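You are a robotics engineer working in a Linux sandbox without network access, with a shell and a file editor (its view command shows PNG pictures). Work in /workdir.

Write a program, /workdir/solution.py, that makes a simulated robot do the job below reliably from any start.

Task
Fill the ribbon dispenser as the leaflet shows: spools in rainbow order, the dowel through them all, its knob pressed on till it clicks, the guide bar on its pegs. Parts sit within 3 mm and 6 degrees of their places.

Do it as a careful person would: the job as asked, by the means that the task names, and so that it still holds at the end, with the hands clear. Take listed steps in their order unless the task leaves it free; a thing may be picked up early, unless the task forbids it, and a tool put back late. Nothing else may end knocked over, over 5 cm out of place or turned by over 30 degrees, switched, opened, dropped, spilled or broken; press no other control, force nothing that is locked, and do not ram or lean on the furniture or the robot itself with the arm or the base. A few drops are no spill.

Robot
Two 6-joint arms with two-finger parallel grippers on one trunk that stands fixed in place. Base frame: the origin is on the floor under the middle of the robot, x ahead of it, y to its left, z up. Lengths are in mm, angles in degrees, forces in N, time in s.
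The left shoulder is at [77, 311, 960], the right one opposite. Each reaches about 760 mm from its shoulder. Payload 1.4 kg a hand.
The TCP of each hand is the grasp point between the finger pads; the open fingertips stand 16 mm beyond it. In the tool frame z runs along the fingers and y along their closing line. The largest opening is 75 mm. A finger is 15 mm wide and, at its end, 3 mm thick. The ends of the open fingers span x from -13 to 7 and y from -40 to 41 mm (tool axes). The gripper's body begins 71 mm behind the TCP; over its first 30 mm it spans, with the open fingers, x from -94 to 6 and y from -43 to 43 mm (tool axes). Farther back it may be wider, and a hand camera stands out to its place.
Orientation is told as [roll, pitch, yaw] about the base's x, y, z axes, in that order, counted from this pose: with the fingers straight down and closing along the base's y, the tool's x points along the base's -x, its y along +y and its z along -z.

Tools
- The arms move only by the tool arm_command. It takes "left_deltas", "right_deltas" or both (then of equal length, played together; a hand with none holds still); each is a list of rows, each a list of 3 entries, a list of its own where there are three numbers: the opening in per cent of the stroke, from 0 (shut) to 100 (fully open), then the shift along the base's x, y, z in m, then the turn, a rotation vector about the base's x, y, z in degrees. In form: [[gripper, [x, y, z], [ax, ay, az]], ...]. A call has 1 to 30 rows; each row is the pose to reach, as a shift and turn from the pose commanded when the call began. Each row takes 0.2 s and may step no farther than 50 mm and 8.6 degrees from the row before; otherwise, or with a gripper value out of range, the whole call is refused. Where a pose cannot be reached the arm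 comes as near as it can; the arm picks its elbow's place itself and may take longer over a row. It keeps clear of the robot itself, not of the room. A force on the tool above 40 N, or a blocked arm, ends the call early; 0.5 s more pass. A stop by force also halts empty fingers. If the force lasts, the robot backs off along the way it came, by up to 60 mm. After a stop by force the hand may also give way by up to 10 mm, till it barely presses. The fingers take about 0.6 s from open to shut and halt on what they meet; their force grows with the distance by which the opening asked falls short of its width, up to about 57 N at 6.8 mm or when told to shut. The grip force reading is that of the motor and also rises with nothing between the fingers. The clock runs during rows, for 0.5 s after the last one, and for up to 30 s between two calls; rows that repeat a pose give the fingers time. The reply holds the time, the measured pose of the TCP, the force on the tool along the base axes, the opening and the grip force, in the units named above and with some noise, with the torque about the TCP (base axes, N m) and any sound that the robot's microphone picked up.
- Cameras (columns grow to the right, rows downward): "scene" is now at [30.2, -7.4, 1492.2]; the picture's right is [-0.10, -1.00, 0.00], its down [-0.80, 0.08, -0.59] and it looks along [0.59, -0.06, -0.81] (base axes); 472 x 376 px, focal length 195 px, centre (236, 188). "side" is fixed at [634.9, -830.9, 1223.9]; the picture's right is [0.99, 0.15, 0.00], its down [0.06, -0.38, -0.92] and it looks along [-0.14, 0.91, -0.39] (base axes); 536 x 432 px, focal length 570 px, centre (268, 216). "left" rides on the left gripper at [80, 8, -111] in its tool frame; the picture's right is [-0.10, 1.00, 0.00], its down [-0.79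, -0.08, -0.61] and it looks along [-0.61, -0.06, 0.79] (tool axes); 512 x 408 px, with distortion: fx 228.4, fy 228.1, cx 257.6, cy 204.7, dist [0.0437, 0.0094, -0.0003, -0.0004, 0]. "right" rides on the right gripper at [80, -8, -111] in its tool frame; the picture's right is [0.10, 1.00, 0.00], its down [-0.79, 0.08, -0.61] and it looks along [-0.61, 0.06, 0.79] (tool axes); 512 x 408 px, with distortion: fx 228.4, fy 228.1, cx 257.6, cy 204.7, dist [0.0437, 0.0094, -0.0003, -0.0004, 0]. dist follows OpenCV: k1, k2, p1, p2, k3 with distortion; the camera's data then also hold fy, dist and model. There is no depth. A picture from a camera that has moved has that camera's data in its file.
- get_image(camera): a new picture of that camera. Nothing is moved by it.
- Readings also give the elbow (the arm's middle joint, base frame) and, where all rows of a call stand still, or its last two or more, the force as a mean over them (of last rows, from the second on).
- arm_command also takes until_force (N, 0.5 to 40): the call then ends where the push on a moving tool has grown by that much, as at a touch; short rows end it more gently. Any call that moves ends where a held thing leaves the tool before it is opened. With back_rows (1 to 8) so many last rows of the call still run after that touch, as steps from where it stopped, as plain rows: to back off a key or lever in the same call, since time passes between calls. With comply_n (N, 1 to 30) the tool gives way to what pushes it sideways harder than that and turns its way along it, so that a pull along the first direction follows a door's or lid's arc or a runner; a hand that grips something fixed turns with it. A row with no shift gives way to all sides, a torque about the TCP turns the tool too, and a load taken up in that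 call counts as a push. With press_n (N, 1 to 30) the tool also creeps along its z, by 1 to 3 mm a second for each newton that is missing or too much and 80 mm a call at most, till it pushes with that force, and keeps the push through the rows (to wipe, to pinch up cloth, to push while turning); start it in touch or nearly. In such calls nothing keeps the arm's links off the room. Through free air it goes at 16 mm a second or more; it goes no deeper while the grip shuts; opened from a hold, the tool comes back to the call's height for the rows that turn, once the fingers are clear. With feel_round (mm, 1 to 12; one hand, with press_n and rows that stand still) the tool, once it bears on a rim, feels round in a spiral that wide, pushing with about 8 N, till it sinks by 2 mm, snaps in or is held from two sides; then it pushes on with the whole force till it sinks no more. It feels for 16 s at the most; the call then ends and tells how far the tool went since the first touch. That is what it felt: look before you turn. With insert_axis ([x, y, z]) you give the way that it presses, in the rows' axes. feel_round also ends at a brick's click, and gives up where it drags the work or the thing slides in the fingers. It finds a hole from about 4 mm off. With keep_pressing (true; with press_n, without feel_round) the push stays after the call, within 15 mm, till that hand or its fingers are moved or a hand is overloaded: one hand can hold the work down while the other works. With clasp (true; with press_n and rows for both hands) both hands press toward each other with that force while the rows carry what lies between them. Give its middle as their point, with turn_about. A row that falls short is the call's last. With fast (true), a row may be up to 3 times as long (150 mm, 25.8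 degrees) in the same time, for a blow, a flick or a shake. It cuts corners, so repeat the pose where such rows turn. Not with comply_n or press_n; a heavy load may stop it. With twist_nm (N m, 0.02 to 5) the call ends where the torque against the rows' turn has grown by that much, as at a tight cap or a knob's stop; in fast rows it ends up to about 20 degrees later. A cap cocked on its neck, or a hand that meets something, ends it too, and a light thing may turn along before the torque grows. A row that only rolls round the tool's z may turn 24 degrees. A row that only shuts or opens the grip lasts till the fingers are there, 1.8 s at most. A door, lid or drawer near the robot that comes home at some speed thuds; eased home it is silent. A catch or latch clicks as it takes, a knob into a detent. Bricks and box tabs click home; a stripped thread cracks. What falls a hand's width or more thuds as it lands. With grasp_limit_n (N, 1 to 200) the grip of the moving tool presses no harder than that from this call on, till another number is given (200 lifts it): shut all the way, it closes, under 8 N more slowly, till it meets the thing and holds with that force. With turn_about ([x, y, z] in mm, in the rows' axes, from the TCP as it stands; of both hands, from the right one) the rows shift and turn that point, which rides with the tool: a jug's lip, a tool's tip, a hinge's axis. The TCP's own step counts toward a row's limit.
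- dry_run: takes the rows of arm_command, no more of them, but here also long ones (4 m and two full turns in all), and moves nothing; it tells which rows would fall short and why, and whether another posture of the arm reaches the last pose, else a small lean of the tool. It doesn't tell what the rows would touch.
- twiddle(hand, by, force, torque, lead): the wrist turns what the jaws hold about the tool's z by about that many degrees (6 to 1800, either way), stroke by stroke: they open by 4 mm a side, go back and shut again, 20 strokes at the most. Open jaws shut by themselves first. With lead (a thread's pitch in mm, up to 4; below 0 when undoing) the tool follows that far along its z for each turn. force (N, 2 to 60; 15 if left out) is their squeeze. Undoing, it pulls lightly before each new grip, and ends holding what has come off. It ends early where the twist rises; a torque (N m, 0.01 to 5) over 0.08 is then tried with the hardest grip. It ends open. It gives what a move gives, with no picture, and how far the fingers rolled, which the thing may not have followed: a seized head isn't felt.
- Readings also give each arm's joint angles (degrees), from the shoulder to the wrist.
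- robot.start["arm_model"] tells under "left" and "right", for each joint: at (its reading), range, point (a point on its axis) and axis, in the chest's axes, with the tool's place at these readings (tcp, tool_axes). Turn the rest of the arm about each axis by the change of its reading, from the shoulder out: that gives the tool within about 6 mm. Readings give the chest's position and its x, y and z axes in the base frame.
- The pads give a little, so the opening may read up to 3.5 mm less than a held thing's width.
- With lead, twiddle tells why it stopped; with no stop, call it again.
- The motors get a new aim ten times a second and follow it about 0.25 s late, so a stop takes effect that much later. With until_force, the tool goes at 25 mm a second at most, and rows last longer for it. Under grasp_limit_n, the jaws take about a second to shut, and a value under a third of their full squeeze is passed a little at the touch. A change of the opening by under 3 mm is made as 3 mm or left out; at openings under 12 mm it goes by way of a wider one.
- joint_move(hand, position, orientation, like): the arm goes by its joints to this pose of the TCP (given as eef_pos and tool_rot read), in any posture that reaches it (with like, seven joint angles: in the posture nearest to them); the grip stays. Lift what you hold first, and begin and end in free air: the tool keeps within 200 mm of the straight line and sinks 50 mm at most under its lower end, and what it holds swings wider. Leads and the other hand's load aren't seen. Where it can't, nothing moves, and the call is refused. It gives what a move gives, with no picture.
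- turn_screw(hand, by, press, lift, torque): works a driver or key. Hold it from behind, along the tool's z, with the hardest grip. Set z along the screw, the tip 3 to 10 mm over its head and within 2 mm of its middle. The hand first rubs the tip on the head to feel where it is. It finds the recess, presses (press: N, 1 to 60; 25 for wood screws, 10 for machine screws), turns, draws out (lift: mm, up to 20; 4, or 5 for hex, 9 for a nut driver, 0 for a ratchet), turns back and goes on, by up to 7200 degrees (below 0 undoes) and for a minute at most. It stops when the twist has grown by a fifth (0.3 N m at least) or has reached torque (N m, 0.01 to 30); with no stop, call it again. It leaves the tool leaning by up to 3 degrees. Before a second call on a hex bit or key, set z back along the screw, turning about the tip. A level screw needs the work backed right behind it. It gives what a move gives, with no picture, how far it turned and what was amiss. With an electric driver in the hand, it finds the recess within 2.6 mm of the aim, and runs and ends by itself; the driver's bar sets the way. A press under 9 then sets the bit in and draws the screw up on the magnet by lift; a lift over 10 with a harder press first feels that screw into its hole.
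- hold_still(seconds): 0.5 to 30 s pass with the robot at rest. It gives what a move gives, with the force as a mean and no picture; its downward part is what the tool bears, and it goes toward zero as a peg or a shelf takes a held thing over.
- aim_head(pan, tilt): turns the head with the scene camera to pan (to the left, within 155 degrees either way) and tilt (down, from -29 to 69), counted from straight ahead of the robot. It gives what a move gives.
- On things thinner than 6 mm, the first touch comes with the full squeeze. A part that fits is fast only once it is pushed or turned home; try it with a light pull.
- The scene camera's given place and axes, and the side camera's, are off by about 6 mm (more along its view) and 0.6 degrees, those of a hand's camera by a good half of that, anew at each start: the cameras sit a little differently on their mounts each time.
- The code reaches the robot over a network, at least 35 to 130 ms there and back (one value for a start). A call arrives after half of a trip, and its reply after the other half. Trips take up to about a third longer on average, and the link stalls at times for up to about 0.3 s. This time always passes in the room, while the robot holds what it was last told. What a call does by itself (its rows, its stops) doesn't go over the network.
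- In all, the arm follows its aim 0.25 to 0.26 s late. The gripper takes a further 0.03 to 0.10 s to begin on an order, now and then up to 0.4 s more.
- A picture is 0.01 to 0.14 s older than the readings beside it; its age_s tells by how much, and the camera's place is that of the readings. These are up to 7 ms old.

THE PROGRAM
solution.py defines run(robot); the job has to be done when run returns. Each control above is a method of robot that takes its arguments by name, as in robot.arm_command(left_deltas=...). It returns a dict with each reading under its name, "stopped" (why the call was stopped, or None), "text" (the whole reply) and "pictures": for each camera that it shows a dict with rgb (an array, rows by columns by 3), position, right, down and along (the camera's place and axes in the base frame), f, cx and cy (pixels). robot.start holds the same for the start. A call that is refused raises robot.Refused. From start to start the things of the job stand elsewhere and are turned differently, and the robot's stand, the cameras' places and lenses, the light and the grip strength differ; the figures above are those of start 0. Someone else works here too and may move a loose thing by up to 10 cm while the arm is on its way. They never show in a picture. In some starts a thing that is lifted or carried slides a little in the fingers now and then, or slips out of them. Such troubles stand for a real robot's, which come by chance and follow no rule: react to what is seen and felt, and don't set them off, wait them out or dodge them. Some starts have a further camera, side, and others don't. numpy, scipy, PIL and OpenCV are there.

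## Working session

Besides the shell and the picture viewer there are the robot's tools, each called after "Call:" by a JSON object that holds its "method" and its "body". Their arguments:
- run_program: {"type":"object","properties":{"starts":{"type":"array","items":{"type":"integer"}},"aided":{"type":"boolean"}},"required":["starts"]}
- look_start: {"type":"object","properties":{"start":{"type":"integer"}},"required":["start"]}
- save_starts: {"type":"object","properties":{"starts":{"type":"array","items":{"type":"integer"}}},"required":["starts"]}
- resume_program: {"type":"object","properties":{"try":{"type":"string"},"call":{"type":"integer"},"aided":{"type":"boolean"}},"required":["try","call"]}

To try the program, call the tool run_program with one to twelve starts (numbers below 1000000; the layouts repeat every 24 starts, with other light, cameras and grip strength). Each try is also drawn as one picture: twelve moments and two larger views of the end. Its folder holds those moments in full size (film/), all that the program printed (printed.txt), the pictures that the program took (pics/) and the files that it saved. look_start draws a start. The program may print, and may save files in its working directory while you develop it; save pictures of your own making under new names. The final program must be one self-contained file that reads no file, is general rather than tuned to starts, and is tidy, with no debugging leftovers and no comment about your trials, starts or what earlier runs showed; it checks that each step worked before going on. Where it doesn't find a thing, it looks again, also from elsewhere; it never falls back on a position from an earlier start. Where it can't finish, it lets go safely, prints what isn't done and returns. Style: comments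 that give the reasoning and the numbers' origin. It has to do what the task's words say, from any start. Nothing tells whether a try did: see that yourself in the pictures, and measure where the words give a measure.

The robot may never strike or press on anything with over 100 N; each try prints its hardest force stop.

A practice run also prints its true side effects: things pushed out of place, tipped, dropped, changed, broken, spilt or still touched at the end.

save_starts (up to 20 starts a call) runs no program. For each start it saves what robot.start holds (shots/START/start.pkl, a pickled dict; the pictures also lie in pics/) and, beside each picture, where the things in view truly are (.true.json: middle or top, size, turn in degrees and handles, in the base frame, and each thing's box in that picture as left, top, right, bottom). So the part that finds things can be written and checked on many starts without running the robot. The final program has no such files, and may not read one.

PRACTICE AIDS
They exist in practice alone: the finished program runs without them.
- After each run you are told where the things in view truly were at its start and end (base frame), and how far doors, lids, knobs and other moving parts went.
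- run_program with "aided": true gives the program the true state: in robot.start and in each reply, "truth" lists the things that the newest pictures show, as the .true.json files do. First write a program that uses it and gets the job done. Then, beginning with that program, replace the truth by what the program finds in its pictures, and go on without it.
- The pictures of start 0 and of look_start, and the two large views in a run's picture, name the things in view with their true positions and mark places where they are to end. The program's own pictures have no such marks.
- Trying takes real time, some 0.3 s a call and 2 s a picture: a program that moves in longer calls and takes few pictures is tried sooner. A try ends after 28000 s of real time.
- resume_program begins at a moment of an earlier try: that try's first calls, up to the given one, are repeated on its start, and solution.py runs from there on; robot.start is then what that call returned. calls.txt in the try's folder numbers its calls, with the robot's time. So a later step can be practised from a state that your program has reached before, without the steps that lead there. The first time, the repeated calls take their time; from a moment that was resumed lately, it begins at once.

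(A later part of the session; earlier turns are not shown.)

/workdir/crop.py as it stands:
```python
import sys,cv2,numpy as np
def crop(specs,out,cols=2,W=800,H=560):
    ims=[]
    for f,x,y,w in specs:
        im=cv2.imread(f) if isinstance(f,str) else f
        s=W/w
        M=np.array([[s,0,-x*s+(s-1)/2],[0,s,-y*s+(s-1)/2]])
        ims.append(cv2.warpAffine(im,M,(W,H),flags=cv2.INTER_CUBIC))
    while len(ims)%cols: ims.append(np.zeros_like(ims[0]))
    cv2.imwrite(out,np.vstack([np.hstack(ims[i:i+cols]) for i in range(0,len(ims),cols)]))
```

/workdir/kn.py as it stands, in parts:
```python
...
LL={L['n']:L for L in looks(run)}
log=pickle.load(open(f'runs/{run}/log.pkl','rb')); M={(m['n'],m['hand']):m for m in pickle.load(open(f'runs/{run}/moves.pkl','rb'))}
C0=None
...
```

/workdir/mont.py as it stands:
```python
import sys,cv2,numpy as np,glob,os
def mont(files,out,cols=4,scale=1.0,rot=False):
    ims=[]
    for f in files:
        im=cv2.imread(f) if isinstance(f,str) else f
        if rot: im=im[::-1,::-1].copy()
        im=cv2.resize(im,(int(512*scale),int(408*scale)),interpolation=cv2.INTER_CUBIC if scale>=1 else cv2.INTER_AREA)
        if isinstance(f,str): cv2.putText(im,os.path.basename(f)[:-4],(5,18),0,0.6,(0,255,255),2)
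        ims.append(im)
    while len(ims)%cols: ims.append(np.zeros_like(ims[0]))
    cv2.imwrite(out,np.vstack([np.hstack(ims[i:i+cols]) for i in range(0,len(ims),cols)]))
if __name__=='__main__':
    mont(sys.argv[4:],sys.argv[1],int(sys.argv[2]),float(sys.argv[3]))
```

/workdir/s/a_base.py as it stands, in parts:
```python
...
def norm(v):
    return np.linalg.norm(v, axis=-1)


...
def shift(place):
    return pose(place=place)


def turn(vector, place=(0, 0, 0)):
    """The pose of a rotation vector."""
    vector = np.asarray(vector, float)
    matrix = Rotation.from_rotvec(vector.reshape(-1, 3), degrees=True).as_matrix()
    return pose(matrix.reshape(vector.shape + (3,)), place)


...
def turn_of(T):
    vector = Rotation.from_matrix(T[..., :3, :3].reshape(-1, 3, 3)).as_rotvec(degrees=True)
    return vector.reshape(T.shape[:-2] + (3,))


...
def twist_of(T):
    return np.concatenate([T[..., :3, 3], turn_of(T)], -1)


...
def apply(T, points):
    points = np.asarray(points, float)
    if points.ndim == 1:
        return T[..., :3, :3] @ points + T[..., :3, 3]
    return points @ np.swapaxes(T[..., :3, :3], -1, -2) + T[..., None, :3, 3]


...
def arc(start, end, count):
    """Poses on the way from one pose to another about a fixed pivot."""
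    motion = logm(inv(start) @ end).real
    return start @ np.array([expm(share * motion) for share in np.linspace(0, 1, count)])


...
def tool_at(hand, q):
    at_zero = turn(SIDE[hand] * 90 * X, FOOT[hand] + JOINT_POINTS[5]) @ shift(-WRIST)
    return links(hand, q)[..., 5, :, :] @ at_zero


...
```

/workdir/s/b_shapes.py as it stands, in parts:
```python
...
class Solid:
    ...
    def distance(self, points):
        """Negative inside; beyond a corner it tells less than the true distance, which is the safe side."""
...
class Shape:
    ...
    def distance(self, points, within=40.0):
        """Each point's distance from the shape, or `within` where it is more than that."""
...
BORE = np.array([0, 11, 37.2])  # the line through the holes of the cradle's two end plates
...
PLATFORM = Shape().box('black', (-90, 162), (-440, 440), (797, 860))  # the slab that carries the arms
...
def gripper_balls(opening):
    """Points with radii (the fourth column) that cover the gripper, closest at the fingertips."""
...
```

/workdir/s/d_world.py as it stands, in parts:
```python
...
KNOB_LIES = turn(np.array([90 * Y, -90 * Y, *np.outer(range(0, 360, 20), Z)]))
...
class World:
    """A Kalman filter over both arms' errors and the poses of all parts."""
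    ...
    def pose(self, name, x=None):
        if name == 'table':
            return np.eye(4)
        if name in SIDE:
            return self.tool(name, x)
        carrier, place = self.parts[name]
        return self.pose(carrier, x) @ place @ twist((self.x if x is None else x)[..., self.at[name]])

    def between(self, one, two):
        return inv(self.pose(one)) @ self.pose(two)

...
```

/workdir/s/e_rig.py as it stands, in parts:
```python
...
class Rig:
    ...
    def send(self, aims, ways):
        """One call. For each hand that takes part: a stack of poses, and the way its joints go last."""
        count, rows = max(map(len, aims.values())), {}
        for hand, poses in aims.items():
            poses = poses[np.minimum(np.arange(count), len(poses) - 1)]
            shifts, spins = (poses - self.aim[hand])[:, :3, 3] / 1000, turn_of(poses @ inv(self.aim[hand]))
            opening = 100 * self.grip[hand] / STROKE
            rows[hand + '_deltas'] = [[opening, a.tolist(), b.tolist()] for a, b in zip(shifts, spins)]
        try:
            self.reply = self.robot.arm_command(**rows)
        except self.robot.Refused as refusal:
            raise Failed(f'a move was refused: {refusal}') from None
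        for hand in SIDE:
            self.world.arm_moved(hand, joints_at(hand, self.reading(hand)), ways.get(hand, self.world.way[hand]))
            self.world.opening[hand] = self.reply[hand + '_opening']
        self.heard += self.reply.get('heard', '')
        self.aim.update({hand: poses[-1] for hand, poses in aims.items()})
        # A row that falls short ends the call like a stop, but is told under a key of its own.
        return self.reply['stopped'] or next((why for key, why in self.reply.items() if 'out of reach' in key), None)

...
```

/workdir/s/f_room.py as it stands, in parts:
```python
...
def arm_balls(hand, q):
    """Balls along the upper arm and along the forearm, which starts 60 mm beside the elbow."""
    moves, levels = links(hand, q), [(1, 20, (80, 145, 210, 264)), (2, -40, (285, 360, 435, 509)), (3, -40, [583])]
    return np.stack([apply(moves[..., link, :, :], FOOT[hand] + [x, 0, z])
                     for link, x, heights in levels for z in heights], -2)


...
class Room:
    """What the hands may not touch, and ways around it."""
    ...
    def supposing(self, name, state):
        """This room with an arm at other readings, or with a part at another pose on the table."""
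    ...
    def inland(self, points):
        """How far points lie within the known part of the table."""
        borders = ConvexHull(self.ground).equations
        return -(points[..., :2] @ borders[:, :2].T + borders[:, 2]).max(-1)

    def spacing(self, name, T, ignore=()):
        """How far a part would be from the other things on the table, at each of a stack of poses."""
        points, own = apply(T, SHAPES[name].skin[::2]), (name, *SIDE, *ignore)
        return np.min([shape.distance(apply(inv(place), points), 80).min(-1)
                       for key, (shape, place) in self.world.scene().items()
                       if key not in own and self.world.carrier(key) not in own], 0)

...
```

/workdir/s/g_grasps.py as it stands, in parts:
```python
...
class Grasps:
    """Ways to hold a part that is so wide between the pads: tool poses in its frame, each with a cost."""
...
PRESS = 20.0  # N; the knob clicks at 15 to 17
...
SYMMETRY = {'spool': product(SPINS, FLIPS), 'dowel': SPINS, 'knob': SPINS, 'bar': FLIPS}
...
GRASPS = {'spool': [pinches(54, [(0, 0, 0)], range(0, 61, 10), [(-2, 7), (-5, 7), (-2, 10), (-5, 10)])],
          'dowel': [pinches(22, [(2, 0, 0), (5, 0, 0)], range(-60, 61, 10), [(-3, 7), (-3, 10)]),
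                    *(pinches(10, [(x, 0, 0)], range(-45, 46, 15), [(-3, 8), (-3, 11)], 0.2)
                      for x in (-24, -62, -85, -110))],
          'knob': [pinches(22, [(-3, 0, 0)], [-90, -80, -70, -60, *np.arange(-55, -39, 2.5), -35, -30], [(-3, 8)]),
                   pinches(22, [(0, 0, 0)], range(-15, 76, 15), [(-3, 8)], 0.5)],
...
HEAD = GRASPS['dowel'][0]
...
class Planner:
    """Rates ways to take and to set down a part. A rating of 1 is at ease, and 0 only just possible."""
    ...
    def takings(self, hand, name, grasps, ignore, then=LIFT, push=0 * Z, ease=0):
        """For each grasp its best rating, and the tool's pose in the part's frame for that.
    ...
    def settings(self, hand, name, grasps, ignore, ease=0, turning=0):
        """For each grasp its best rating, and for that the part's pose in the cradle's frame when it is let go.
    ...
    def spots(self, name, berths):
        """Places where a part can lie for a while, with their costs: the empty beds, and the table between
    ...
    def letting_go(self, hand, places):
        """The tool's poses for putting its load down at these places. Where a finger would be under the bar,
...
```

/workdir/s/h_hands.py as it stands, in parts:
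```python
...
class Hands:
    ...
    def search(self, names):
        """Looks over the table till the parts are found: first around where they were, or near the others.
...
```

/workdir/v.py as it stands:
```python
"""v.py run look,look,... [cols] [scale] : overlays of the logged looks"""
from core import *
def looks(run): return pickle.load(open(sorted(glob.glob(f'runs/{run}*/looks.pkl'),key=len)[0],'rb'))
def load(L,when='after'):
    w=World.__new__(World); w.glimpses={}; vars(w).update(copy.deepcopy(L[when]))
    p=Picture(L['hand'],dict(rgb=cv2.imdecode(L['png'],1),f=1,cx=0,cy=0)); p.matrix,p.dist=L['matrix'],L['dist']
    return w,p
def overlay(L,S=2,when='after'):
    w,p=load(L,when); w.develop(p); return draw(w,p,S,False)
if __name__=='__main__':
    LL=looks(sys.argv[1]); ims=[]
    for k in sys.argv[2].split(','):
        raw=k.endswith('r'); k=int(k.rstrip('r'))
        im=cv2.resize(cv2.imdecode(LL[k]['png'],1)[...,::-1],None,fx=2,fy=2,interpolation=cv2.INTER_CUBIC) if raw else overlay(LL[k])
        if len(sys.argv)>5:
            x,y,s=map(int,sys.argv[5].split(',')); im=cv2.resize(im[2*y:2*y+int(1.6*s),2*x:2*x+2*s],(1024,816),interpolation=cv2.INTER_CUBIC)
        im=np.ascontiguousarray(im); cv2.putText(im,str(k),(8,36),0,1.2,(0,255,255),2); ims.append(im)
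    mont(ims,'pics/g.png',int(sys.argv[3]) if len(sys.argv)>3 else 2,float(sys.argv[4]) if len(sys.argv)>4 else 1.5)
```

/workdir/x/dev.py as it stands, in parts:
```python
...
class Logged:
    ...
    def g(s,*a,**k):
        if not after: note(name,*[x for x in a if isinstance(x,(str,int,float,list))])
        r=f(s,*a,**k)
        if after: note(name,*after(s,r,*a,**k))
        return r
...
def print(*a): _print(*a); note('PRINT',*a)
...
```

View /workdir/pics/g.png

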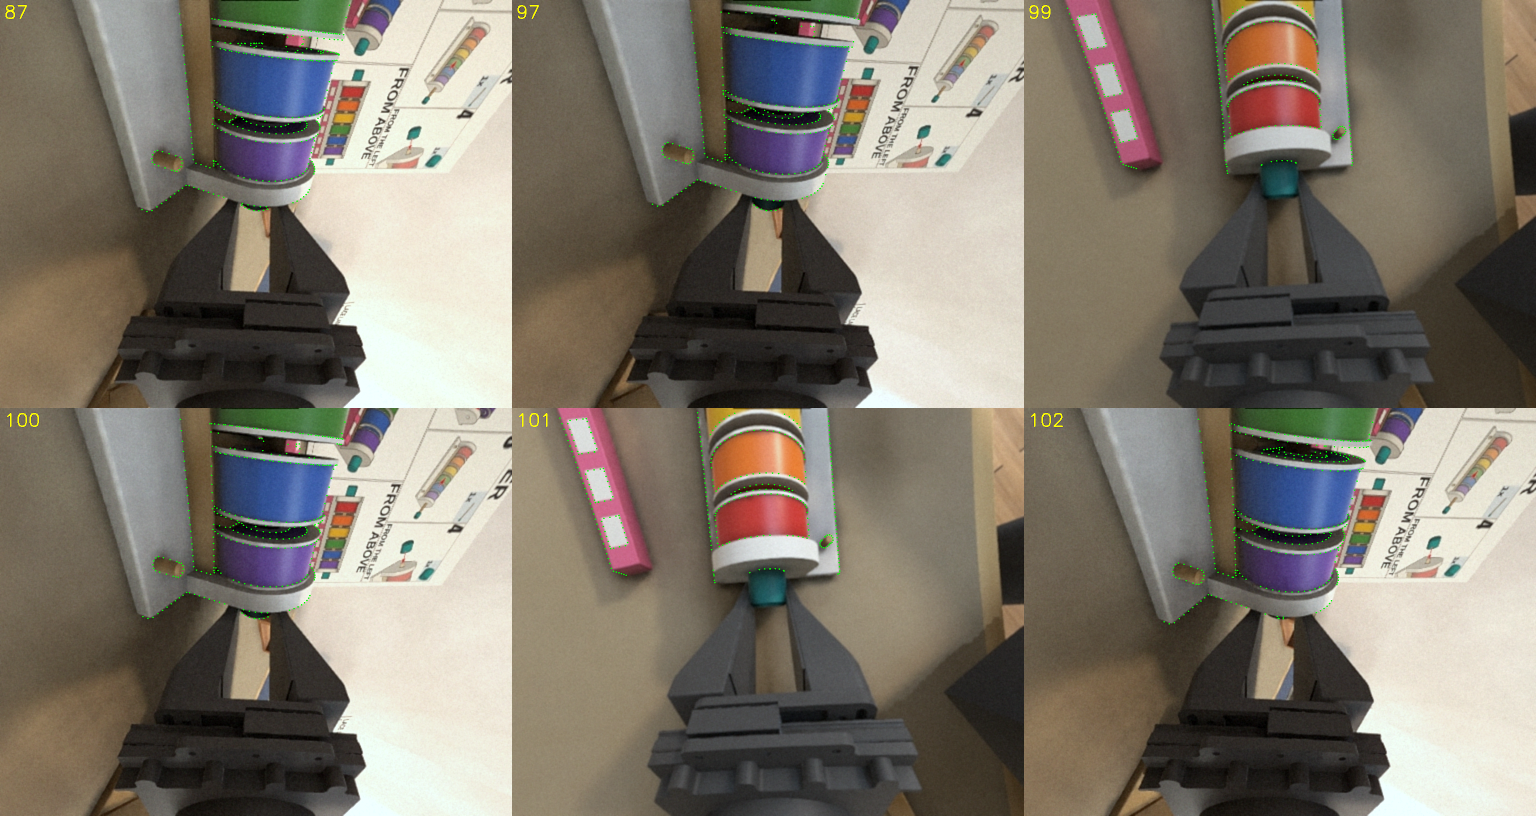

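```bash
cd /workdir; export OMP_NUM_THREADS=1; cat > /tmp/q.py <<'E'
from v import *
import re
for d in sorted(glob.glob('runs/02[124]_start*/')):
    log=pickle.load(open(d+'log.pkl','rb')); M={(m['n'],m['hand']):m for m in pickle.load(open(d+'moves.pkl','rb'))}
    for i,(n,f,kw,r) in enumerate(log):
        if f!='arm_command': continue
        big=len(kw)==2 and max(norm(np.array([x[1] for x in v])).max() for v in kw.values())>0.03
        blocked='blocked' in (r['stopped'] or '')
        if big or blocked:
            row=int(re.search(r'row (\d+)',r['stopped']).group(1)) if blocked else None
            o=[]
            for k,v in kw.items():
                a=norm(np.array([x[1] for x in v]))*1000; b=norm(np.array([x[2] for x in v])); h=k[:-7]
                j=min(row,len(a))-1 if row else a.argmax()
                m=M.get((n,h)) or M.get((n+1,h)); dq=(m['path'][j]-m['q']).round(0) if m is not None and j<len(m['path']) else ''
                o.append(f"{k[0]} {a[j]:.0f}mm {b[j]:.0f}° dq{dq}")
            print(d[5:-1].replace('_start',' '),n,len(v),*o,r.get('heard','')[:6],(r['stopped'] or '')[11:32])
E
python3 - < /tmp/q.py | sed -E 's/ +/ /g; s/\[ /[/g; s/\. / /g; s/\.\]/]/g'
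```

```text
021 55 252 22 l 57mm 13° dq[5 1 1 6 -10 0] r 164mm 25° dq[10 -1 1 -2 -15 0] snap 
021 64 339 22 l 55mm 15° dq[3 1 2 8 -11 0] r 137mm 23° dq[9 0 -1 -1 -14 0] snap 
021 72 254 22 l 102mm 17° dq[8 1 1 7 -11 -0] r 124mm 24° dq[5 -2 -4 -8 -15 0] snap 
021 74 270 22 l 59mm 15° dq[3 2 2 10 -8 -1] r 124mm 19° dq[9 -1 -0 -5 -11 1] snap 
021 75 264 22 l 80mm 16° dq[6 -1 -1 -4 -13 -0] r 111mm 18° dq[8 -0 0 -1 -12 0] snap 
021 80 218 22 l 88mm 15° dq[7 -0 0 -1 -11 -0] r 100mm 16° dq[7 -0 -0 -3 -11 0] snap 
021 84 249 22 l 62mm 13° dq[5 -1 -1 -3 -12 -0] r 96mm 17° dq[7 0 -1 -1 -12 0] snap 
021 85 259 22 l 71mm 12° dq[7 -0 -0 -1 -10 -0] r 113mm 20° dq[8 -0 -1 -3 -14 0] snap 
021 86 214 22 l 92mm 23° dq[4 -2 -3 -14 -10 0] r 119mm 22° dq[8 1 1 5 -14 0] snap 
021 89 263 22 l 50mm 13° dq[3 1 2 6 -11 -0] r 141mm 23° dq[9 0 -0 -1 -14 0] snap 
021 90 367 22 l 60mm 16° dq[2 -0 -1 -1 -17 -0] r 176mm 28° dq[10 1 0 4 -18 0] snap 
021 92 231 22 l 77mm 18° dq[4 -1 -2 -7 -14 0] r 95mm 15° dq[8 0 1 1 -12 0] snap 
022 100 232 22 l 49mm 11° dq[4 0 1 3 -11 -0] r 192mm 30° dq[11 -1 1 -2 -19 -0] snap 
022 101 209 22 l 87mm 21° dq[5 -1 -2 -8 -15 -0] r 129mm 22° dq[9 0 0 1 -14 0] snap 
022 102 245 22 l 57mm 13° dq[5 1 2 6 -10 -0] r 158mm 24° dq[10 -1 1 -4 -14 0] snap 
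022 103 236 22 l 56mm 13° dq[5 1 1 6 -10 0] r 168mm 26° dq[10 -1 -1 -3 -17 0] snap 
022 104 231 22 l 86mm 14° dq[7 -0 -0 0 -11 0] r 101mm 16° dq[7 -1 -0 -4 -12 0] snap 
022 105 232 22 l 96mm 22° dq[5 -2 -2 -12 -12 0] r 134mm 22° dq[9 1 0 3 -14 0] snap 
022 106 213 22 l 76mm 19° dq[5 -1 -2 -10 -11 0] r 121mm 22° dq[9 1 1 5 -14 -0] snap 
022 107 261 22 l 75mm 13° dq[7 0 1 5 -11 0] r 123mm 23° dq[7 -1 -3 -7 -14 0] snap 
022 108 213 22 l 62mm 13° dq[5 -2 1 -4 -13 0] r 96mm 17° dq[7 -0 -0 -1 -12 -0] snap 
022 109 236 22 l 78mm 15° dq[6 -1 0 -1 -13 0] r 112mm 21° dq[8 -0 -1 -4 -14 -0] snap 
022 111 235 22 l 71mm 18° dq[4 -1 -2 -8 -13 -0] r 147mm 26° dq[10 1 1 3 -17 -0] snap 
024 110 228 22 l 61mm 13° dq[5 -1 -1 -5 -11 -0] r 104mm 17° dq[8 0 1 1 -12 0] snap 
024 112 291 22 l 43mm 11° dq[3 1 2 3 -10 -0] r 159mm 25° dq[8 0 -0 0 -18 -0] row 10 (right hand): 
024 112 293 25 l 41mm 10° dq[3 1 1 4 -10 -0] r 155mm 24° dq[8 -1 2 -2 -17 0] row 9 (right hand): t
024 112 295 29 l 41mm 10° dq[3 1 1 4 -10 -0] r 154mm 24° dq[8 -1 2 -3 -17 0] row 9 (right hand): t
024 113 246 22 l 56mm 15° dq[3 2 1 7 -11 0] r 139mm 23° dq[9 -0 -0 -1 -14 0] snap 
024 115 264 22 l 65mm 12° dq[6 -0 -0 0 -9 0] r 113mm 18° dq[8 -1 -0 -3 -12 -0] snap 
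024 116 218 22 l 70mm 12° dq[6 -0 -1 -0 -12 -0] r 101mm 17° dq[8 -1 -0 -3 -11 0] snap 
024 117 239 22 l 82mm 14° dq[7 0 0 2 -11 0] r 94mm 16° dq[7 -0 -1 -5 -11 0] snap 
024 118 265 22 l 63mm 12° dq[6 0 -1 3 -11 -1] r 97mm 16° dq[7 -1 -0 -5 -11 0] snap 
024 119 313 22 l 65mm 18° dq[4 2 3 10 -9 -0] r 144mm 23° dq[9 -1 -1 -3 -13 1] snap 
024 120 262 22 l 85mm 13° dq[7 0 0 2 -11 -0] r 99mm 18° dq[7 -1 -1 -6 -11 0] snap 
024 121 364 22 l 73mm 12° dq[6 -0 2 3 -11 -0] r 115mm 19° dq[8 -1 -2 -5 -11 0] snap 
024 122 293 22 l 70mm 18° dq[3 1 2 7 -17 0] r 116mm 20° dq[7 -1 -2 -7 -11 1] snap 
```

```bash
cd /workdir; export OMP_NUM_THREADS=1; cat > /tmp/q.py <<'E'
from v import *
import re
log=pickle.load(open('runs/024_start112/log.pkl','rb'))
for n,f,kw,r in log:
    if n in (288,291): print(n,r['clock'],r['text'][:900] if n==291 else '')
    if n in (290,292,293,294,295): print(n,r.get('clock'))
for d in sorted(glob.glob('runs/0*_start*/')):
    if not os.path.exists(d+'log.pkl') or '024_start112' in d: continue
    log=pickle.load(open(d+'log.pkl','rb'))
    for i,(n,f,kw,r) in enumerate(log):
        if f=='arm_command' and 'blocked' in (r['stopped'] or ''):
            o=[]
            for k,v in kw.items():
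                if not k.endswith('deltas'): o.append(f'{k}={v}'); continue
                a=norm(np.array([x[1] for x in v]))*1000; b=norm(np.array([x[2] for x in v]))
                o.append(f"{k[0]} {len(v)} rows {a[::max(1,len(a)//6)].round(0)} end {a[-1]:.0f} {b.max():.0f}°")
            print(d[5:-1],n,*o,r['stopped'][:50])
E
python3 - < /tmp/q.py | sed -E 's/ +/ /g; s/\[ /[/g; s/\. / /g; s/\.\]/]/g' | cut -c1-330 | head -50; grep -a "knob_out" runs/02[24]_start*/log.txt | sed -E 's/ +/ /g; s/\[ /[/g; s/runs.//; s/.log.txt//' | cut -c1-100
```

```text
288 695.1 
290 None
291 699.8 clock: 699.8
left_eef_pos: [261.6, 468.8, 782.0]
left_tool_rot: [13.4, 37.0, 153.5]
left_wrist_force: [-1.8, 1.0, 0.2]
left_torque: [-0.01, -0.03, -0.02]
left_opening: 20.2
left_gripper_force: 49.8
left_joint angles: [-69.1, 36.8, 0.0, 126.4, 37.1, 55.9, 73.6]
left_elbow: [124.0, 467.1, 1171.0]
right_eef_pos: [412.9, 352.5, 808.1]
right_tool_rot: [73.3, 2.8, -35.3]
right_wrist_force: [-1.6, -3.9, 1.5]
right_torque: [-0.05, -0.08, 0.05]
right_opening: 20.7
right_gripper_force: 50.6
right_joint angles: [58.9, 83.9, 0.0, 46.4, -23.6, 93.3, 93.9]
right_elbow: [206.0, -58.1, 988.1]
right hand out of reach, approached as far as the arm can: row 9 (row 9: the arm would meet the robot's body; short by 8.0 mm and 1.0 degrees)
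left joints allow a turn about the tool's z of: [200.0, -40.0]
right joints allow a turn about the tool's z of: [20.0, -210.0]
chest position: [-0.1, -0.3, 960.0]
chest axes
292 701.4
293 704.1
294 705.7
295 708.4
022_start100:231 582s knob_out 1.8 knob at [-2.4 0.2 -1. ] TRUE [-3.2 0. -1.2]
022_start101:208 492s knob_out 0.3 knob at [0.1 0.3 0.3] TRUE [-2.4 1.5 0.8]
022_start102:244 578s knob_out 1.0 knob at [0.5 0.6 -3.4] TRUE [-1.6 0.2 -0.2]
022_start103:235 638s knob_out 2.7 knob at [-1.3 0.2 -1.1] TRUE [-2.6 -0.6 -1.2]
022_start104:230 578s knob_out 3.2 knob at [-1.8 0.7 -0.4] TRUE [-2.7 -0.3 -1.2]
022_start105:231 563s knob_out 1.6 knob at [-1.7 0.5 0.1] TRUE [-2. 0.1 -0.2]
022_start106:212 485s knob_out 3.8 knob at [-3.7 0.1 -0.2] TRUE [-1.9 -0.4 -0.2]
022_start107:260 617s knob_out 2.0 knob at [-1.9 0.7 0. ] TRUE [-2.8 -0.2 0.8]
022_start108:212 515s knob_out 2.5 knob at [-2. 0.3 -0.1] TRUE [-2.3 -0. -0.2]
022_start109:235 570s knob_out 3.6 knob at [-1.9 0.2 -3.7] TRUE [-4.5 -0.7 1.8]
022_start111:234 545s knob_out 1.4 knob at [-1.9 -0.5 0.2] TRUE [-1.8 0.8 -0.2]
024_start110:227 552s knob_out 2.1 knob at [-2.5 -0.2 -0.3] TRUE [-2.6 -1.4 -0.2]
024_start112:272 648s knob_out 11.7 knob at [-7.7 4.8 -2.2] TRUE [-8. 4.3 -2.2]
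024_start112:278 665s knob_out 13.5 knob at [-8.3 4.7 -1.4] TRUE [-7.9 4.8 -1.2]
024_start112:284 680s knob_out 17.5 knob at [-8. 6.4 -1.8] TRUE [-8.3 7. -2.2]
024_start112:290 695s knob_out 3.1 knob at [-3.7 -0.6 -0.5] TRUE [-0.9 -0. -1.2]
024_start112:298 710s knob_out 12.0 knob at [-0.5 0.1 -0.9] TRUE [-1.8 -0.2 -1.2]
024_start113:245 596s knob_out 1.9 knob at [-0.8 -0.1 -0.2] TRUE [-1.7 0.9 -1.2]
024_start115:263 624s knob_out 2.6 knob at [-2.8 0. 0.7] TRUE [-2.5 -1.2 -1.2]
024_start116:217 512s knob_out 3.3 knob at [-3.6 -0.9 -0.7] TRUE [-2.6 -0.5 -0.2]
024_start117:238 584s knob_out 1.4 knob at [-1.5 0.2 0.1] TRUE [-2.2 0.2 -0.2]
024_start118:264 643s knob_out 1.7 knob at [-1.5 0.3 1.1] TRUE [-2.6 -0.5 0.8]
024_start119:312 818s knob_out 3.0 knob at [-0.2 1.8 -2.2] TRUE [-2.1 0.6 -0.2]
024_start120:261 633s knob_out 1.5 knob at [-1.2 0.6 -0.4] TRUE [-1.7 0.6 -0.2]
024_start121:363 822s knob_out 2.4 knob at [-2.3 0.5 -0.4] TRUE [-2.6 -0.5 -1.2]
024_start122:292 723s knob_out 3.5 knob at [-3.4 -1.2 -0.4] TRUE [-1.8 -0.3 -0.2]Traceback (most recent call last):
  File "<stdin>", line 10, in <module>
ValueError: too many values to unpack (expected 4)
```

```bash
cd /workdir; export OMP_NUM_THREADS=1; grep -n "PLATFORM" s/b_shapes.py; sed -n 118,196p s/a_base.py; cat > /tmp/q.py <<'E'
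from v import *
import re
for d in sorted(glob.glob('runs/0*_start*/')):
    if not os.path.exists(d+'moves.pkl'): continue
    log=pickle.load(open(d+'log.pkl','rb')); M={(m['n'],m['hand']):m for m in pickle.load(open(d+'moves.pkl','rb'))}
    for n,f,kw,r in log:
        for l in r['text'].split('\n'):
            if 'out of reach' in l:
                h=l.split()[0]; row=int(re.search(r'row (\d+)',l).group(1)); m=M.get((n+1,h)) or M.get((n,h))
                q=m['path'][min(row,len(m['path']))-1] if 'path' in m else m['q']; a=arm_balls(h,q)
                print(d[5:-1],n,h[0],l.split(': ',2)[2][:75],q.round(0),'plat',PLATFORM.distance(a,300).min().round(0),'pole',norm(a[:,:2]).min().round(0),'tool',tool_at(h,q)[:3,3].round(0))
E
python3 - < /tmp/q.py | sed -E 's/ +/ /g; s/\[ /[/g; s/\. / /g; s/\.\]/]/g' | cut -c1-230 | head -50
```

```text
207:PLATFORM = Shape().box('black', (-90, 162), (-440, 440), (797, 860))  # the slab that carries the arms

SIDE = {'left': 1.0, 'right': -1.0}
OTHER = {'left': 'right', 'right': 'left'}
FOOT = {hand: np.array([60, 300 * side, 960]) for hand, side in SIDE.items()}
JOINT_POINTS = np.array([[0, 0, 0], [20, 0, 0], [20, 0, 264], [-40, 0, 509], [-40, 0, 583], [-40, 0, 583.0]])
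WRIST = np.array([-44, 0, -166.3])  # where the last two axes meet, in the tool frame
LOW = np.array([-148, -88, 22, -88, 2, -118.0])  # at 14 degrees the elbow is straight, and the arm lashes about
HIGH = np.array([173, 118, 175, 88, 178, 118.0])
FINGERS_DOWN = pose(np.diag([-1.0, 1.0, -1.0]))
# The hand cameras' given places and axes (right, down, along), in the tool frame.
LENS = {hand: turn(5.6 * side * Z, [80.3, 8 * side, -111.1]) @ turn(-37.75 * Y) @ turn(90 * Z)
        for hand, side in SIDE.items()}
# Friction holds each joint so many degrees behind its command (measured by moving to and fro).
LAG = np.array([0.17, 0.38, 0.24, 0.2, 0.25, 0.19])
# A joint's torque for each degree that it is held off its command (N m), from the readings under a push.
STIFFNESS = np.radians([80, 80, 80, 10, 10, 10])


def joint_axes(hand):
    return np.array([-SIDE[hand] * Z, Y, Y, Y, -SIDE[hand] * X, Y])


def links(hand, q):
    """How far each of the six links has moved from its place at zero."""
    steps = turn(q[..., None] * joint_axes(hand))
    points = FOOT[hand] + JOINT_POINTS
    steps[..., :3, 3] = points - (steps[..., :3, :3] @ points[..., None])[..., 0]
    return np.stack(list(itertools.accumulate(np.moveaxis(steps, -3, 0), np.matmul)), -3)


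def tool_at(hand, q):
    at_zero = turn(SIDE[hand] * 90 * X, FOOT[hand] + JOINT_POINTS[5]) @ shift(-WRIST)
    return links(hand, q)[..., 5, :, :] @ at_zero


def joint_places(hand, moves):
    return (moves[..., :3, :3] @ (FOOT[hand] + JOINT_POINTS)[..., None])[..., 0] + moves[..., :3, 3]


def joints_at(hand, T):
    """The joint angles for a pose, elbow up. Beyond its reach the elbow falls below its range."""
    side, x, z = SIDE[hand], T[..., :3, 0], T[..., :3, 2]
    wrist = apply(T, WRIST) - FOOT[hand]
    out = unit(wrist * [1, 1, 0])
    pitch = np.arctan2((z * out).sum(-1), z[..., 2]) % (2 * np.pi)
    far, high = (wrist * out).sum(-1) - 20 - 74 * np.sin(pitch), wrist[..., 2] - 74 * np.cos(pitch)
    upper, fore, crook, span = 264.0, np.hypot(245, 60), np.arctan2(60, 245), np.hypot(far, high)
    elbow = np.arccos(np.clip((span ** 2 - upper ** 2 - fore ** 2) / (2 * upper * fore), -1, 1))
    shoulder = np.arctan2(far, high) - np.arctan2(fore * np.sin(elbow), upper + fore * np.cos(elbow))
    unrolled = out * np.cos(pitch)[..., None] - Z * np.sin(pitch)[..., None]
    q = np.degrees(np.stack([
        -side * np.arctan2(out[..., 1], out[..., 0]), shoulder, elbow + crook, pitch - shoulder - elbow - crook,
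        np.arccos(np.clip(-side * (z * np.cross(Z, out)).sum(-1), -1, 1)),
        -side * np.arctan2((np.cross(unrolled, x) * z).sum(-1), (unrolled * x).sum(-1))], -1))
    q[..., 2] -= np.maximum(span - upper - fore, 0)
    return q


def leeway(q):
    """Degrees to the nearest joint limit. The elbow's count less: near the stretch they are worth
    little reach. The wrist's last two axes fall in line at the ends of the fifth joint's range."""
    return (np.minimum(q - LOW, HIGH - q) * [1, 1, 0.3, 1, 0.5, 1]).min(-1)


def torques(hand, moves, point, force):
    """The torque on each joint (N m) of a force at a point."""
    axes = (moves[..., :3, :3] @ joint_axes(hand)[..., None])[..., 0]
    return (np.cross(point[..., None, :] - joint_places(hand, moves), force / 1000) * axes).sum(-1)


def joint_loads(hand, q):
    """Gravity's torque on each joint, from rough masses at the elbow, the wrist and the gripper."""
    moves = links(hand, q)
    places = joint_places(hand, moves)
    gripper = apply(moves[..., 5, :, :], FOOT[hand] + JOINT_POINTS[5] + [9, -66 * SIDE[hand], 0])
    return sum(torques(hand, moves, place, -9.81 * kg * Z) * (np.arange(6) < joints)
               for place, kg, joints in ((places[..., 2, :], 1.3, 2), (places[..., 3, :], 1.15, 3), (gripper, 0.9, 6)))


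013_start1 171 l the arm would meet the other arm; short by 24.0 mm and 4.0 degrees) [-7 -4 100 83 89 2] plat 180.0 pole 306.0 tool [272 321 1018]
013_start1 172 l the arm can't take that pose from this posture; short by 6.0 mm and 1.0 deg [-3 8 90 77 86 22] plat 179.0 pole 315.0 tool [346 289 1006]
014_start18 195 r the arm would meet the other arm; short by 12.0 mm and 1.0 degrees) [63 57 51 13 101 -106] plat 143.0 pole 189.0 tool [441 285 976]
016_start18 41 l joint 6 at its end (1 is at the shoulder); short by 2.0 mm and 5.0 degrees) [-34 24 103 53 76 -118] plat 173.0 pole 346.0 tool [375 510 854]
016_start18 174 l the arm would meet the other arm; short by 3.0 mm and 0.0 degrees) [5 65 63 4 110 -39] plat 134.0 pole 329.0 tool [695 327 797]
016_start18 193 r the arm would meet the other arm; short by 22.0 mm and 3.0 degrees) [44 44 77 -5 63 81] plat 158.0 pole 259.0 tool [434 211 977]
016_start2 177 l the arm would meet the other arm; short by 4.0 mm and 0.0 degrees) [-1 47 82 48 89 -28] plat 154.0 pole 332.0 tool [473 324 786]
018_start46 160 r the arm would meet the other arm; short by 3.0 mm and 0.0 degrees) [42 64 57 53 113 -39] plat 135.0 pole 262.0 tool [479 -40 783]
018_start46 161 r the arm would meet the other arm; short by 5.0 mm and 0.0 degrees) [42 63 59 52 113 -39] plat 137.0 pole 263.0 tool [479 -44 782]
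018_start46 162 r the arm would meet the other arm; short by 5.0 mm and 0.0 degrees) [42 63 59 52 113 -39] plat 137.0 pole 263.0 tool [479 -44 782]
018_start46 163 r the arm would meet the other arm; short by 4.0 mm and 0.0 degrees) [42 63 59 52 113 -39] plat 137.0 pole 263.0 tool [479 -44 782]
018_start46 164 r the arm would meet the other arm; short by 5.0 mm and 0.0 degrees) [42 63 59 52 113 -39] plat 136.0 pole 263.0 tool [479 -44 783]
018_start46 165 r the arm would meet the other arm; short by 5.0 mm and 0.0 degrees) [42 63 59 52 113 -39] plat 136.0 pole 263.0 tool [479 -44 783]
018_start46 166 r the arm would meet the other arm; short by 5.0 mm and 0.0 degrees) [42 63 59 52 113 -39] plat 136.0 pole 263.0 tool [479 -44 783]
018_start46 167 r the arm would meet the other arm; short by 4.0 mm and 0.0 degrees) [42 63 59 52 113 -39] plat 136.0 pole 263.0 tool [479 -44 783]
018_start46 169 r the arm would meet the other arm; short by 8.0 mm and 0.0 degrees) [42 60 61 53 113 -39] plat 140.0 pole 262.0 tool [475 -45 799]
018_start46 170 l the arm would meet the other arm; short by 16.0 mm and 1.0 degrees) [67 20 110 63 130 -56] plat 166.0 pole 173.0 tool [289 102 930]
019_start25 164 r the arm would meet the other arm; short by 11.0 mm and 0.0 degrees) [51 54 74 19 114 -48] plat 147.0 pole 236.0 tool [487 68 819]
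019_start25 166 r joint 4 at its end (1 is at the shoulder); short by 5.0 mm and 0.0 degrees) [-19 -7 109 88 99 -33] plat 179.0 pole 300.0 tool [199 -401 1006]
019_start25 270 l the arm would meet the other arm; short by 2.0 mm and 3.0 degrees) [21 38 101 34 98 -56] plat 163.0 pole 302.0 tool [449 213 787]
019_start35 192 r the arm would meet the other arm; short by 25.0 mm and 5.0 degrees) [13 46 49 56 53 80] plat 155.0 pole 314.0 tool [560 -50 1018]
019_start35 298 r joint 4 at its end (1 is at the shoulder); short by 4.0 mm and 1.0 degrees) [-9 -12 99 88 90 -9] plat 178.0 pole 295.0 tool [240 -337 1048]
019_start43 13 r the arm would meet the other arm; short by 36.0 mm and 7.0 degrees) [67 30 64 82 107 82] plat 170.0 pole 172.0 tool [226 73 986]
019_start43 15 l the arm would meet the other arm; short by 11.0 mm and 0.0 degrees) [21 49 48 37 101 14] plat 153.0 pole 303.0 tool [639 99 971]
019_start43 17 l the arm would meet the other arm; short by 15.0 mm and 1.0 degrees) [20 48 51 37 101 13] plat 153.0 pole 304.0 tool [635 111 958]
019_start43 19 r the arm would meet the other arm; short by 14.0 mm and 1.0 degrees) [71 28 66 82 107 77] plat 171.0 pole 158.0 tool [199 72 991]
020_start59 17 l the arm would meet the robot's body; short by 18.0 mm and 5.0 degrees) [36 -13 135 79 119 18] plat 178.0 pole 279.0 tool [164 311 943]
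020_start64 320 r joint 4 at its end (1 is at the shoulder); short by 4.0 mm and 0.0 degrees) [-9 -12 100 88 90 -9] plat 178.0 pole 295.0 tool [238 -337 1046]
021_start75 184 l joint 4 at its end (1 is at the shoulder); short by 9.0 mm and 7.0 degrees) [-3 -2 103 88 95 -16] plat 180.0 pole 309.0 tool [240 335 1005]
022_start108 174 l the arm would meet the other arm; short by 8.0 mm and 4.0 degrees) [68 12 99 53 139 -95] plat 178.0 pole 166.0 tool [340 12 1041]
024_start112 291 r the arm would meet the robot's body; short by 8.0 mm and 1.0 degrees) [66 84 46 -24 77 94] plat 81.0 pole 178.0 tool [280 397 815]
024_start112 293 r the arm would meet the robot's body; short by 12.0 mm and 2.0 degrees) [66 84 46 -24 79 94] plat 79.0 pole 177.0 tool [283 398 815]
024_start112 295 r the arm would meet the robot's body; short by 10.0 mm and 1.0 degrees) [67 85 44 -23 80 94] plat 79.0 pole 176.0 tool [286 401 815]
024_start119 80 l the arm would meet the robot's body; short by 8.0 mm and 0.0 degrees) [-45 12 139 32 89 -80] plat 98.0 pole 337.0 tool [189 485 791]
024_start119 91 l the arm would meet the robot's body; short by 10.0 mm and 0.0 degrees) [-65 12 140 32 90 80] plat 98.0 pole 341.0 tool [194 481 793]
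```

```bash
cd /workdir; export OMP_NUM_THREADS=1; cat core.py | head -60; cat > /tmp/pl.py <<'E'
from v import *
def state(run,tag='dowel'):
    st=pickle.load(open(f'runs/{run}/cp_{tag}.pkl','rb')); w=World.__new__(World); w.glimpses={}; vars(w).update(st['world']); room=Room.__new__(Room); vars(room).update(st['room'],world=w); return w,room,Planner(room)
E
cp /tmp/pl.py pl.py; cat > /tmp/q.py <<'E'
from pl import *
w,room,P=state('024_start114')
cradle,grasps,balls=w.pose('cradle'),GRASPS['knob'][0],gripper_balls(28)
print(cradle[:3,3].round(0),turn_of(cradle)[2], {n:w.pose(n)[:3,3].round(0) for n in ('knob','bar')}, w.beds.keys())
roomy=(apply(KNOB_LIES[0]@grasps.poses,balls[:,:3])[...,2]-balls[:,3]).min(1)>-8; grasps=Grasps(grasps.width,grasps.poses[roomy],0)
for pivot in (-400,-200,-100,0,200,400):
    o=[]
    for degrees in range(-55,56,10):
        T=cradle@turn(degrees*Z,[pivot,BORE[1],0])@shift([-pivot,-BORE[1],0]); way=arc(cradle,T,8)
        inl,sp=room.inland(T[:3,3]),room.spacing('cradle',way,['bar']).min()
        if inl<-30 or sp<-5: o.append('      .       '); continue
        p=Planner(room.supposing('cradle',T))
        a=p.takings('right','dowel',HEAD,['left','bar'],[],-PRESS*T[:3,0])[0].max(); b=p.settings('left','knob',grasps,['right','bar'])[0].max()
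        o.append('%s%s%5.2f/%5.2f '%('i' if inl<=5 else ' ','s' if sp<=10 else ' ',max(a,-9),max(b,-9)))
    print('%4d'%pivot,*o)
E
python3 - < /tmp/q.py | sed 's/-9.00/  -  /g'
```

```text
import sys,pickle,json,time,glob,os
for f in sorted(glob.glob('/workdir/s/[a-y]_*.py')): exec(compile(open(f).read(),f,'exec'))
np.set_printoptions(precision=2,suppress=True,linewidth=190)
from mont import mont
from crop import crop
def Tof(r,h): return pose(Rotation.from_euler('xyz', r[h + '_tool_rot'], degrees=True).as_matrix(), r[h + '_eef_pos'])@FINGERS_DOWN
def draw(w,p,S=2,blind=True):
    im=np.clip(p.rgb,0,255).astype(np.uint8)[...,::-1].copy()
    if blind:
        e=cv2.morphologyEx(p.blind,cv2.MORPH_GRADIENT,np.ones((2,2)))>0; im[e]=(255,0,255)
    im=cv2.resize(im,None,fx=S,fy=S,interpolation=cv2.INTER_CUBIC); cam=w.camera(p.hand); sc=w.scene()
    for n in filter(w.knows,w.parts):
        pts=w.probes(p,n,cam,sc)[0]
        if len(pts):
            for u in p.project(apply(inv(cam)@sc[n][1],pts)): cv2.circle(im,tuple(np.round((u*S+(S-1)/2)*8).astype(int)),7,(0,255,0),-1,cv2.LINE_AA,3)
    return im
NAMES={'dispenser cradle':'cradle','guide bar':'bar','end knob':'knob','spool dowel':'dowel',**{c+' satin spool':c for c in RAINBOW}}
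def middle(w,n):
    return apply(w.pose(n),{'cradle':[0,0,33.5],'dowel':[-98,0,0]}.get(n,[0,0,0]))
def pics(run):
    """yields (hand, data, readings{hand:q}, openings) for each picture of a log"""
    log=pickle.load(open(f'runs/{run}/log.pkl','rb')); last=log[0][2]
    truth={NAMES[t['name']]:t for _,_,r in log for t in r.get('truth',[]) if t['name'] in NAMES}
    out=[(h,last['pictures'][h],last) for h in SIDE]
    for n,kw,r in log:
        if 'left_eef_pos' in r: last=r
        if n=='get_image' and kw['camera'] in SIDE: out.append((kw['camera'],r['pictures'][kw['camera']],last))
    return out,truth
def feed(w,r):
    for h in SIDE:
        q=joints_at(h,Tof(r,h)); w.arm_moved(h,q,np.clip(w.way[h]+(q-w.q[h])/0.5,-1,1)); w.opening[h]=r[h+'_opening']
RUNS=['009_start%d'%i for i in (1,2,3,4,5,6,8,9,16,19)]
DEBUG=lambda *a:None
def truth_world(P,tr):
    w=World({h:Tof(P[0][2],h) for h in SIDE})
    for n,t in tr.items():
        c=np.array(t['centre']); yaw=t['yaw']
        if n=='cradle': T=turn(yaw*Z,[*c[:2],740])
        elif n=='bar': T=turn(yaw*Z,c)
        elif n=='knob': T=turn(90*Y,c)
        elif n=='dowel': continue
        else:
            a,b=('green','red') if n in('green','red','purple') else ('blue','yellow')
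            d=np.array(tr[a]['centre'])-tr[b]['centre']; T=turn(np.degrees(np.arctan2(d[1],d[0]))*Z,c)
        w.put(n,'table',T,along(T,spread([0.5,0.5,0.3],[.3,.3,1])))
        if n in RAINBOW: w.bedded.add(n)
    return w
def layout_world(s):
    tr=pickle.load(open('/workdir/layouts.pkl','rb'))[s]; r=pickle.load(open(f'/workdir/shots/{s}/start.pkl','rb'))
    tr={n:t for n,t in tr.items() if n in SHAPES}
    if 'orange' not in tr: tr['orange']={'centre':2*np.array(tr['blue']['centre'])-tr['yellow']['centre'],'yaw':0}
    w=truth_world([(0,0,r)],tr); T=turn((tr['dowel']['yaw']-27)*Z,tr['dowel']['centre'])@shift(98*X); w.put('dowel','table',T,spread(1,1)); w.bedded.add('dowel')
    room=Room(w)
    for n in w.parts: room.widen(apply(w.pose(n),SHAPES[n].corners))
    room.widen(apply(w.pose('cradle'),[[340,11,37],[-150,11,37]]))
    return w,room
def full(s,done=7):
    w,room=layout_world(s)
    for n in w.parts: room.admit(n)
    for n in STEPS[:done]: w.put(n,'cradle',w.pose('cradle')@HOMES[n],spread(.5,.5))
[411. 454. 740.] -27.873585064979153 {'knob': array([313., 573., 750.]), 'bar': array([249., 434., 750.])} dict_keys(['red', 'orange', 'yellow', 'green', 'blue', 'purple', 'dowel'])
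-400       .              .              .              .           0.10/  -        -  /  -        -  / 0.38  i   -  / 0.44        .              .              .              .       
-200       .        i  0.10/  -       0.18/  -       0.16/  -        -  / 0.20      -  /  -        -  / 0.27      -  /  -        -  /  -    i   -  / 0.36        .              .       
-100    0.08/  -       0.18/  -       0.17/  -      -0.09/  -        -  /-0.23      -  / 0.13      -  /  -        -  / 0.35      -  /  -        -  / 0.40      -  /  -        -  /  -   
   0    0.03/  -        -  /  -        -  /  -        -  /  -        -  / 0.20      -  / 0.34      -  /  -        -  / 0.12      -  / 0.40      -  /  -        -  /  -        -  /  -   
 200       .              .        i   -  /  -        -  /-0.10      -  / 0.41      -  / 0.34      -  /  -        -  / 0.34      -  /  -        -  /  -    i   -  /  -          .       
 400       .              .              .              .        i   -  / 0.40      -  / 0.34      -  /  -        -  /  -          .              .              .              .       
```

```bash
cd /workdir; export OMP_NUM_THREADS=1; sed -n 140,247p s/b_shapes.py; grep -n "def arc" -A8 s/a_base.py;  grep -n "def line" -A6 s/a_base.py; cat > /tmp/q.py <<'E'
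from pl import *
_,room,_=state('024_start112','end'); w,p=load(looks('024_start112')[105]); room.world=w; P=Planner(room)
print(twist_of(w.between('left','knob')).round(1), w.between('left','knob')[:3,3], w.opening)
places,costs=P.spots('knob',[w.pose('cradle')]); print(len(places),np.unique(costs.round(1),return_counts=True))
places=places[:,None]@SYMMETRY['knob']; T=P.letting_go('left',places); g=gripper_balls(27)
low=(apply(T,g[:,:3])[...,2]-g[:,3]).min(-1)-740
for lo,hi in ((0,.25),(.25,.45),(.45,2)):
    m=(costs>=lo)&(costs<hi); print(lo,m.sum(),'best table gap',low[m].max().round(1),'tool z comp',T[m][...,2,2].min().round(2))
E
python3 - < /tmp/q.py
```

```text
            if far > solid.size and angle(sight, mean @ T[:3, :3]) > spread + np.degrees(np.arcsin(solid.size / far)):
                continue
            near = np.flatnonzero(far ** 2 - (ways @ sight) ** 2 < solid.size ** 2)
            reached = solid.depth(start, ways[near])
            first = reached < depth[near]
            depth[near[first]], paint[near[first]], owner[near[first]] = reached[first], solid.paint, name
    return depth, paint, owner


# The kit's sizes were measured in close pictures from many sides. The cradle's frame lies on the
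# table under its middle; x runs along the dowel to the viewer's right, y away from the pegs.
# Spools, dowel and knob have their axes along x; the dowel's origin is the middle of its head,
# and the knob's hole opens toward +x.
BORE = np.array([0, 11, 37.2])  # the line through the holes of the cradle's two end plates
PLATE = (82, 92)  # inner and outer face of an end plate
DOWEL_TIP = -206.0


def cradle_shape():
    shape = Shape().box('white', (-92, 92), (-45, 45), (0, 8)).trough('wood', 82, (9.9, 9.8), (22.8, 20), 11, 8)
    for side in (-1, 1):
        faces = side * np.array(PLATE)
        shape.box('white', faces, (-19, 41), (8, BORE[2])).cylinder('white', 30, faces, BORE)
        shape.cylinder('hole', 5.5, faces + side * np.array([-0.05, 0.05]), BORE)
        shape.cylinder('wood', 3, (8, 17.7), (70 * side, -35, 0), Z)
    for x in range(-56, 57, 28):
        ridge = [(-2, 8), (2, 8), (2, 26.2), (0, 28.6), (-2, 26.2)]
        shape.hull('wood', [(x + dx, y, z) for y in (-9, 31) for dx, z in ridge])
    return shape


def spool_shape(colour):
    shape = Shape().cylinder(colour, 26, (-9.55, 9.55))
    for side in (-1, 1):
        shape.cylinder('white', 27, (side * 9.55, side * 11.1))
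        for layer, (paint, radius) in enumerate([(colour, 20.65), ('white', 12.1), (colour, 7.1)], 1):
            shape.cylinder(paint, radius, (side * 11.1, side * (11.1 + 0.02 * layer)))
    return shape


def head_shape():
    """The knob and the dowel's head: 22 across, 20 long, with broken edges."""
    return Shape().cylinder('teal', 11, (-9, 9)).cylinder('teal', 10, (-9.9, 9.9))


def bar_shape():
    shape = Shape().box('pink', (-92, 92), (-8, 8), (-10, 10))
    for x in range(-70, 71, 28):
        shape.box('paper', (x - 9.1, x + 9.1), (-5.1, 5.1), (9.98, 10.05))
    return shape


def rest_shape():
    """The dowel's rest, in the frame of the dowel that lies on it."""
    shape = Shape().box('teak', (-166, -36), (-16, 16), (-19, -14))
    for x, side in itertools.product((-161, -41), (-1, 1)):
        profile = [(0, -14), (16, -14), (16, 2.6), (8, 2.6), (0, -5.4)]
        shape.hull('teak', [(x + dx, side * y, z) for dx in (-5, 5) for y, z in profile])
    return shape


SHAPES = {'cradle': cradle_shape(), **{colour: spool_shape(colour) for colour in RAINBOW}, 'bar': bar_shape(),
          'dowel': head_shape().cylinder('beech', 5, (-194, -9.9)).cylinder('beech', 4, (DOWEL_TIP, -194)),
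          'knob': head_shape()}
# What a part first lies in, in that part's frame: a spool's share of its holder, the dowel's rest.
HOLDER = Shape().box('wood', (-26, 26), (-26, 26), (-34, -31)).trough('wood', 26, (6.8, -31), (22.4, -16), 0, -32)
BEDS = {**{colour: HOLDER for colour in RAINBOW}, 'dowel': rest_shape()}
PLATFORM = Shape().box('black', (-90, 162), (-440, 440), (797, 860))  # the slab that carries the arms

# Where the leaflet puts each part, in the cradle's frame. A spool lies 0.8 mm below the plates' holes.
HOMES = {**{colour: shift(BORE + [28 * i - 70, 0, -0.8]) for i, colour in enumerate(RAINBOW)},
         'dowel': shift(BORE + 102 * X), 'knob': shift(BORE - 102 * X), 'bar': shift([0, -35, 18])}

# A finger is a wedge on a long root. At each z of the tool: its back edge, its front edge (x) and its thickness.
# The root is hidden from the cameras; its corner is where a leaning hand first touches the table.
FINGER = np.array([[16, -7, 2, 2.0], [9, -13, 6.5, 3], [0, -19.5, 6.5, 4.5], [-20, -32, 6.5, 9], [-46, -52, 6.5, 21],
                   [-55, -95, 6.5, 21], [-68, -95, 6.5, 21]])
# Its outline as the hand's own camera sees it: x, y beyond the inner face, z.
FINGER_OUTLINE = np.array([[-44.2, 0, -40], [-31.6, 0, -20], [-19.3, 0, 0], [-10.3, 0, 10], [-7, 0.3, 15.6],
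                           [2, 1.2, 18.3], [6.5, 1.7, 10], [6.5, 3.2, 0], [6.5, 7.7, -20], [6.5, 19.7, -46]])
STROKE = 75.0


@functools.lru_cache(maxsize=100)
def gripper_shape(opening):
    shape = Shape().box('black', (-94, 8), (-45, 45), (-101, -68)).cylinder('black', 32, (-200, -101), (-44, 0, 0), Z)
    for side, levels in itertools.product((-1, 1), zip(FINGER, FINGER[1:])):
        shape.hull('black', [(x, side * (opening / 2 + y), z) for z, back, front, thick in levels
                             for x in (back, front) for y in (0, thick)])
    return shape.box('black', (-20, 98), (-22, 22), (-150, -112))


@functools.lru_cache(maxsize=100)
def gripper_balls(opening):
    """Points with radii (the fourth column) that cover the gripper, closest at the fingertips."""
    balls = []
    for z in (16, 12, 8, 3, -3, -10, -20, -32, -46, -55):
        back, front, thick = (np.interp(-z, -FINGER[:, 0], FINGER[:, i]) for i in (1, 2, 3))
        for x in np.linspace(back, front, 3 if z > 5 else 4):
            balls += [(x, side * (opening / 2 + y), z, 0) for side in (-1, 1) for y in (0, thick)]
    balls += [(x, y, -80, 16) for x in (-80, -56, -32, -8) for y in (-30, 0, 30)]
    # The body's corners and back edges, with room for a degree or two.
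    balls += itertools.product([5], (-42, 42), (-72, -100), [5])
    balls += itertools.product([-92], range(-42, 43, 21), (-58, -79, -100), [5])
    balls += [(-44, 0, z, 40) for z in (-115, -166)] + [(x, 0, -135, 10) for x in (10, 35, 60)]
    return np.array(balls + [(86, 0, -122, 28)])


101:def arc(start, end, count):
102-    """Poses on the way from one pose to another about a fixed pivot."""
103-    motion = logm(inv(start) @ end).real
104-    return start @ np.array([expm(share * motion) for share in np.linspace(0, 1, count)])
105-
106-
107-def alike(one, two, mm, degrees):
108-    off = twist_of(inv(one) @ two)
109-    return norm(off[:3]) < mm and norm(off[3:]) < degrees
96:def line(start, end, count):
97-    """Poses on the straight way from one pose to another."""
98-    return start @ twist(np.linspace(0, 1, count)[:, None] * twist_of(inv(start) @ end))
99-
100-
101-def arc(start, end, count):
102-    """Poses on the way from one pose to another about a fixed pivot."""
[  3.8   0.1   4.9 -14.3 -38.2  -4.5] [3.75 0.08 4.94] {'left': 20.2, 'right': 30.8}
343 (array([0.1, 0.2, 0.3, 0.4, 0.5, 0.6, 0.7, 0.8, 0.9, 1. ]), array([75, 15, 66, 27, 73, 37, 21, 12, 10,  7]))
0 90 best table gap -3.9 tool z comp -0.62
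0.25 93 best table gap -3.9 tool z comp -0.62
0.45 160 best table gap -3.9 tool z comp -0.78
```

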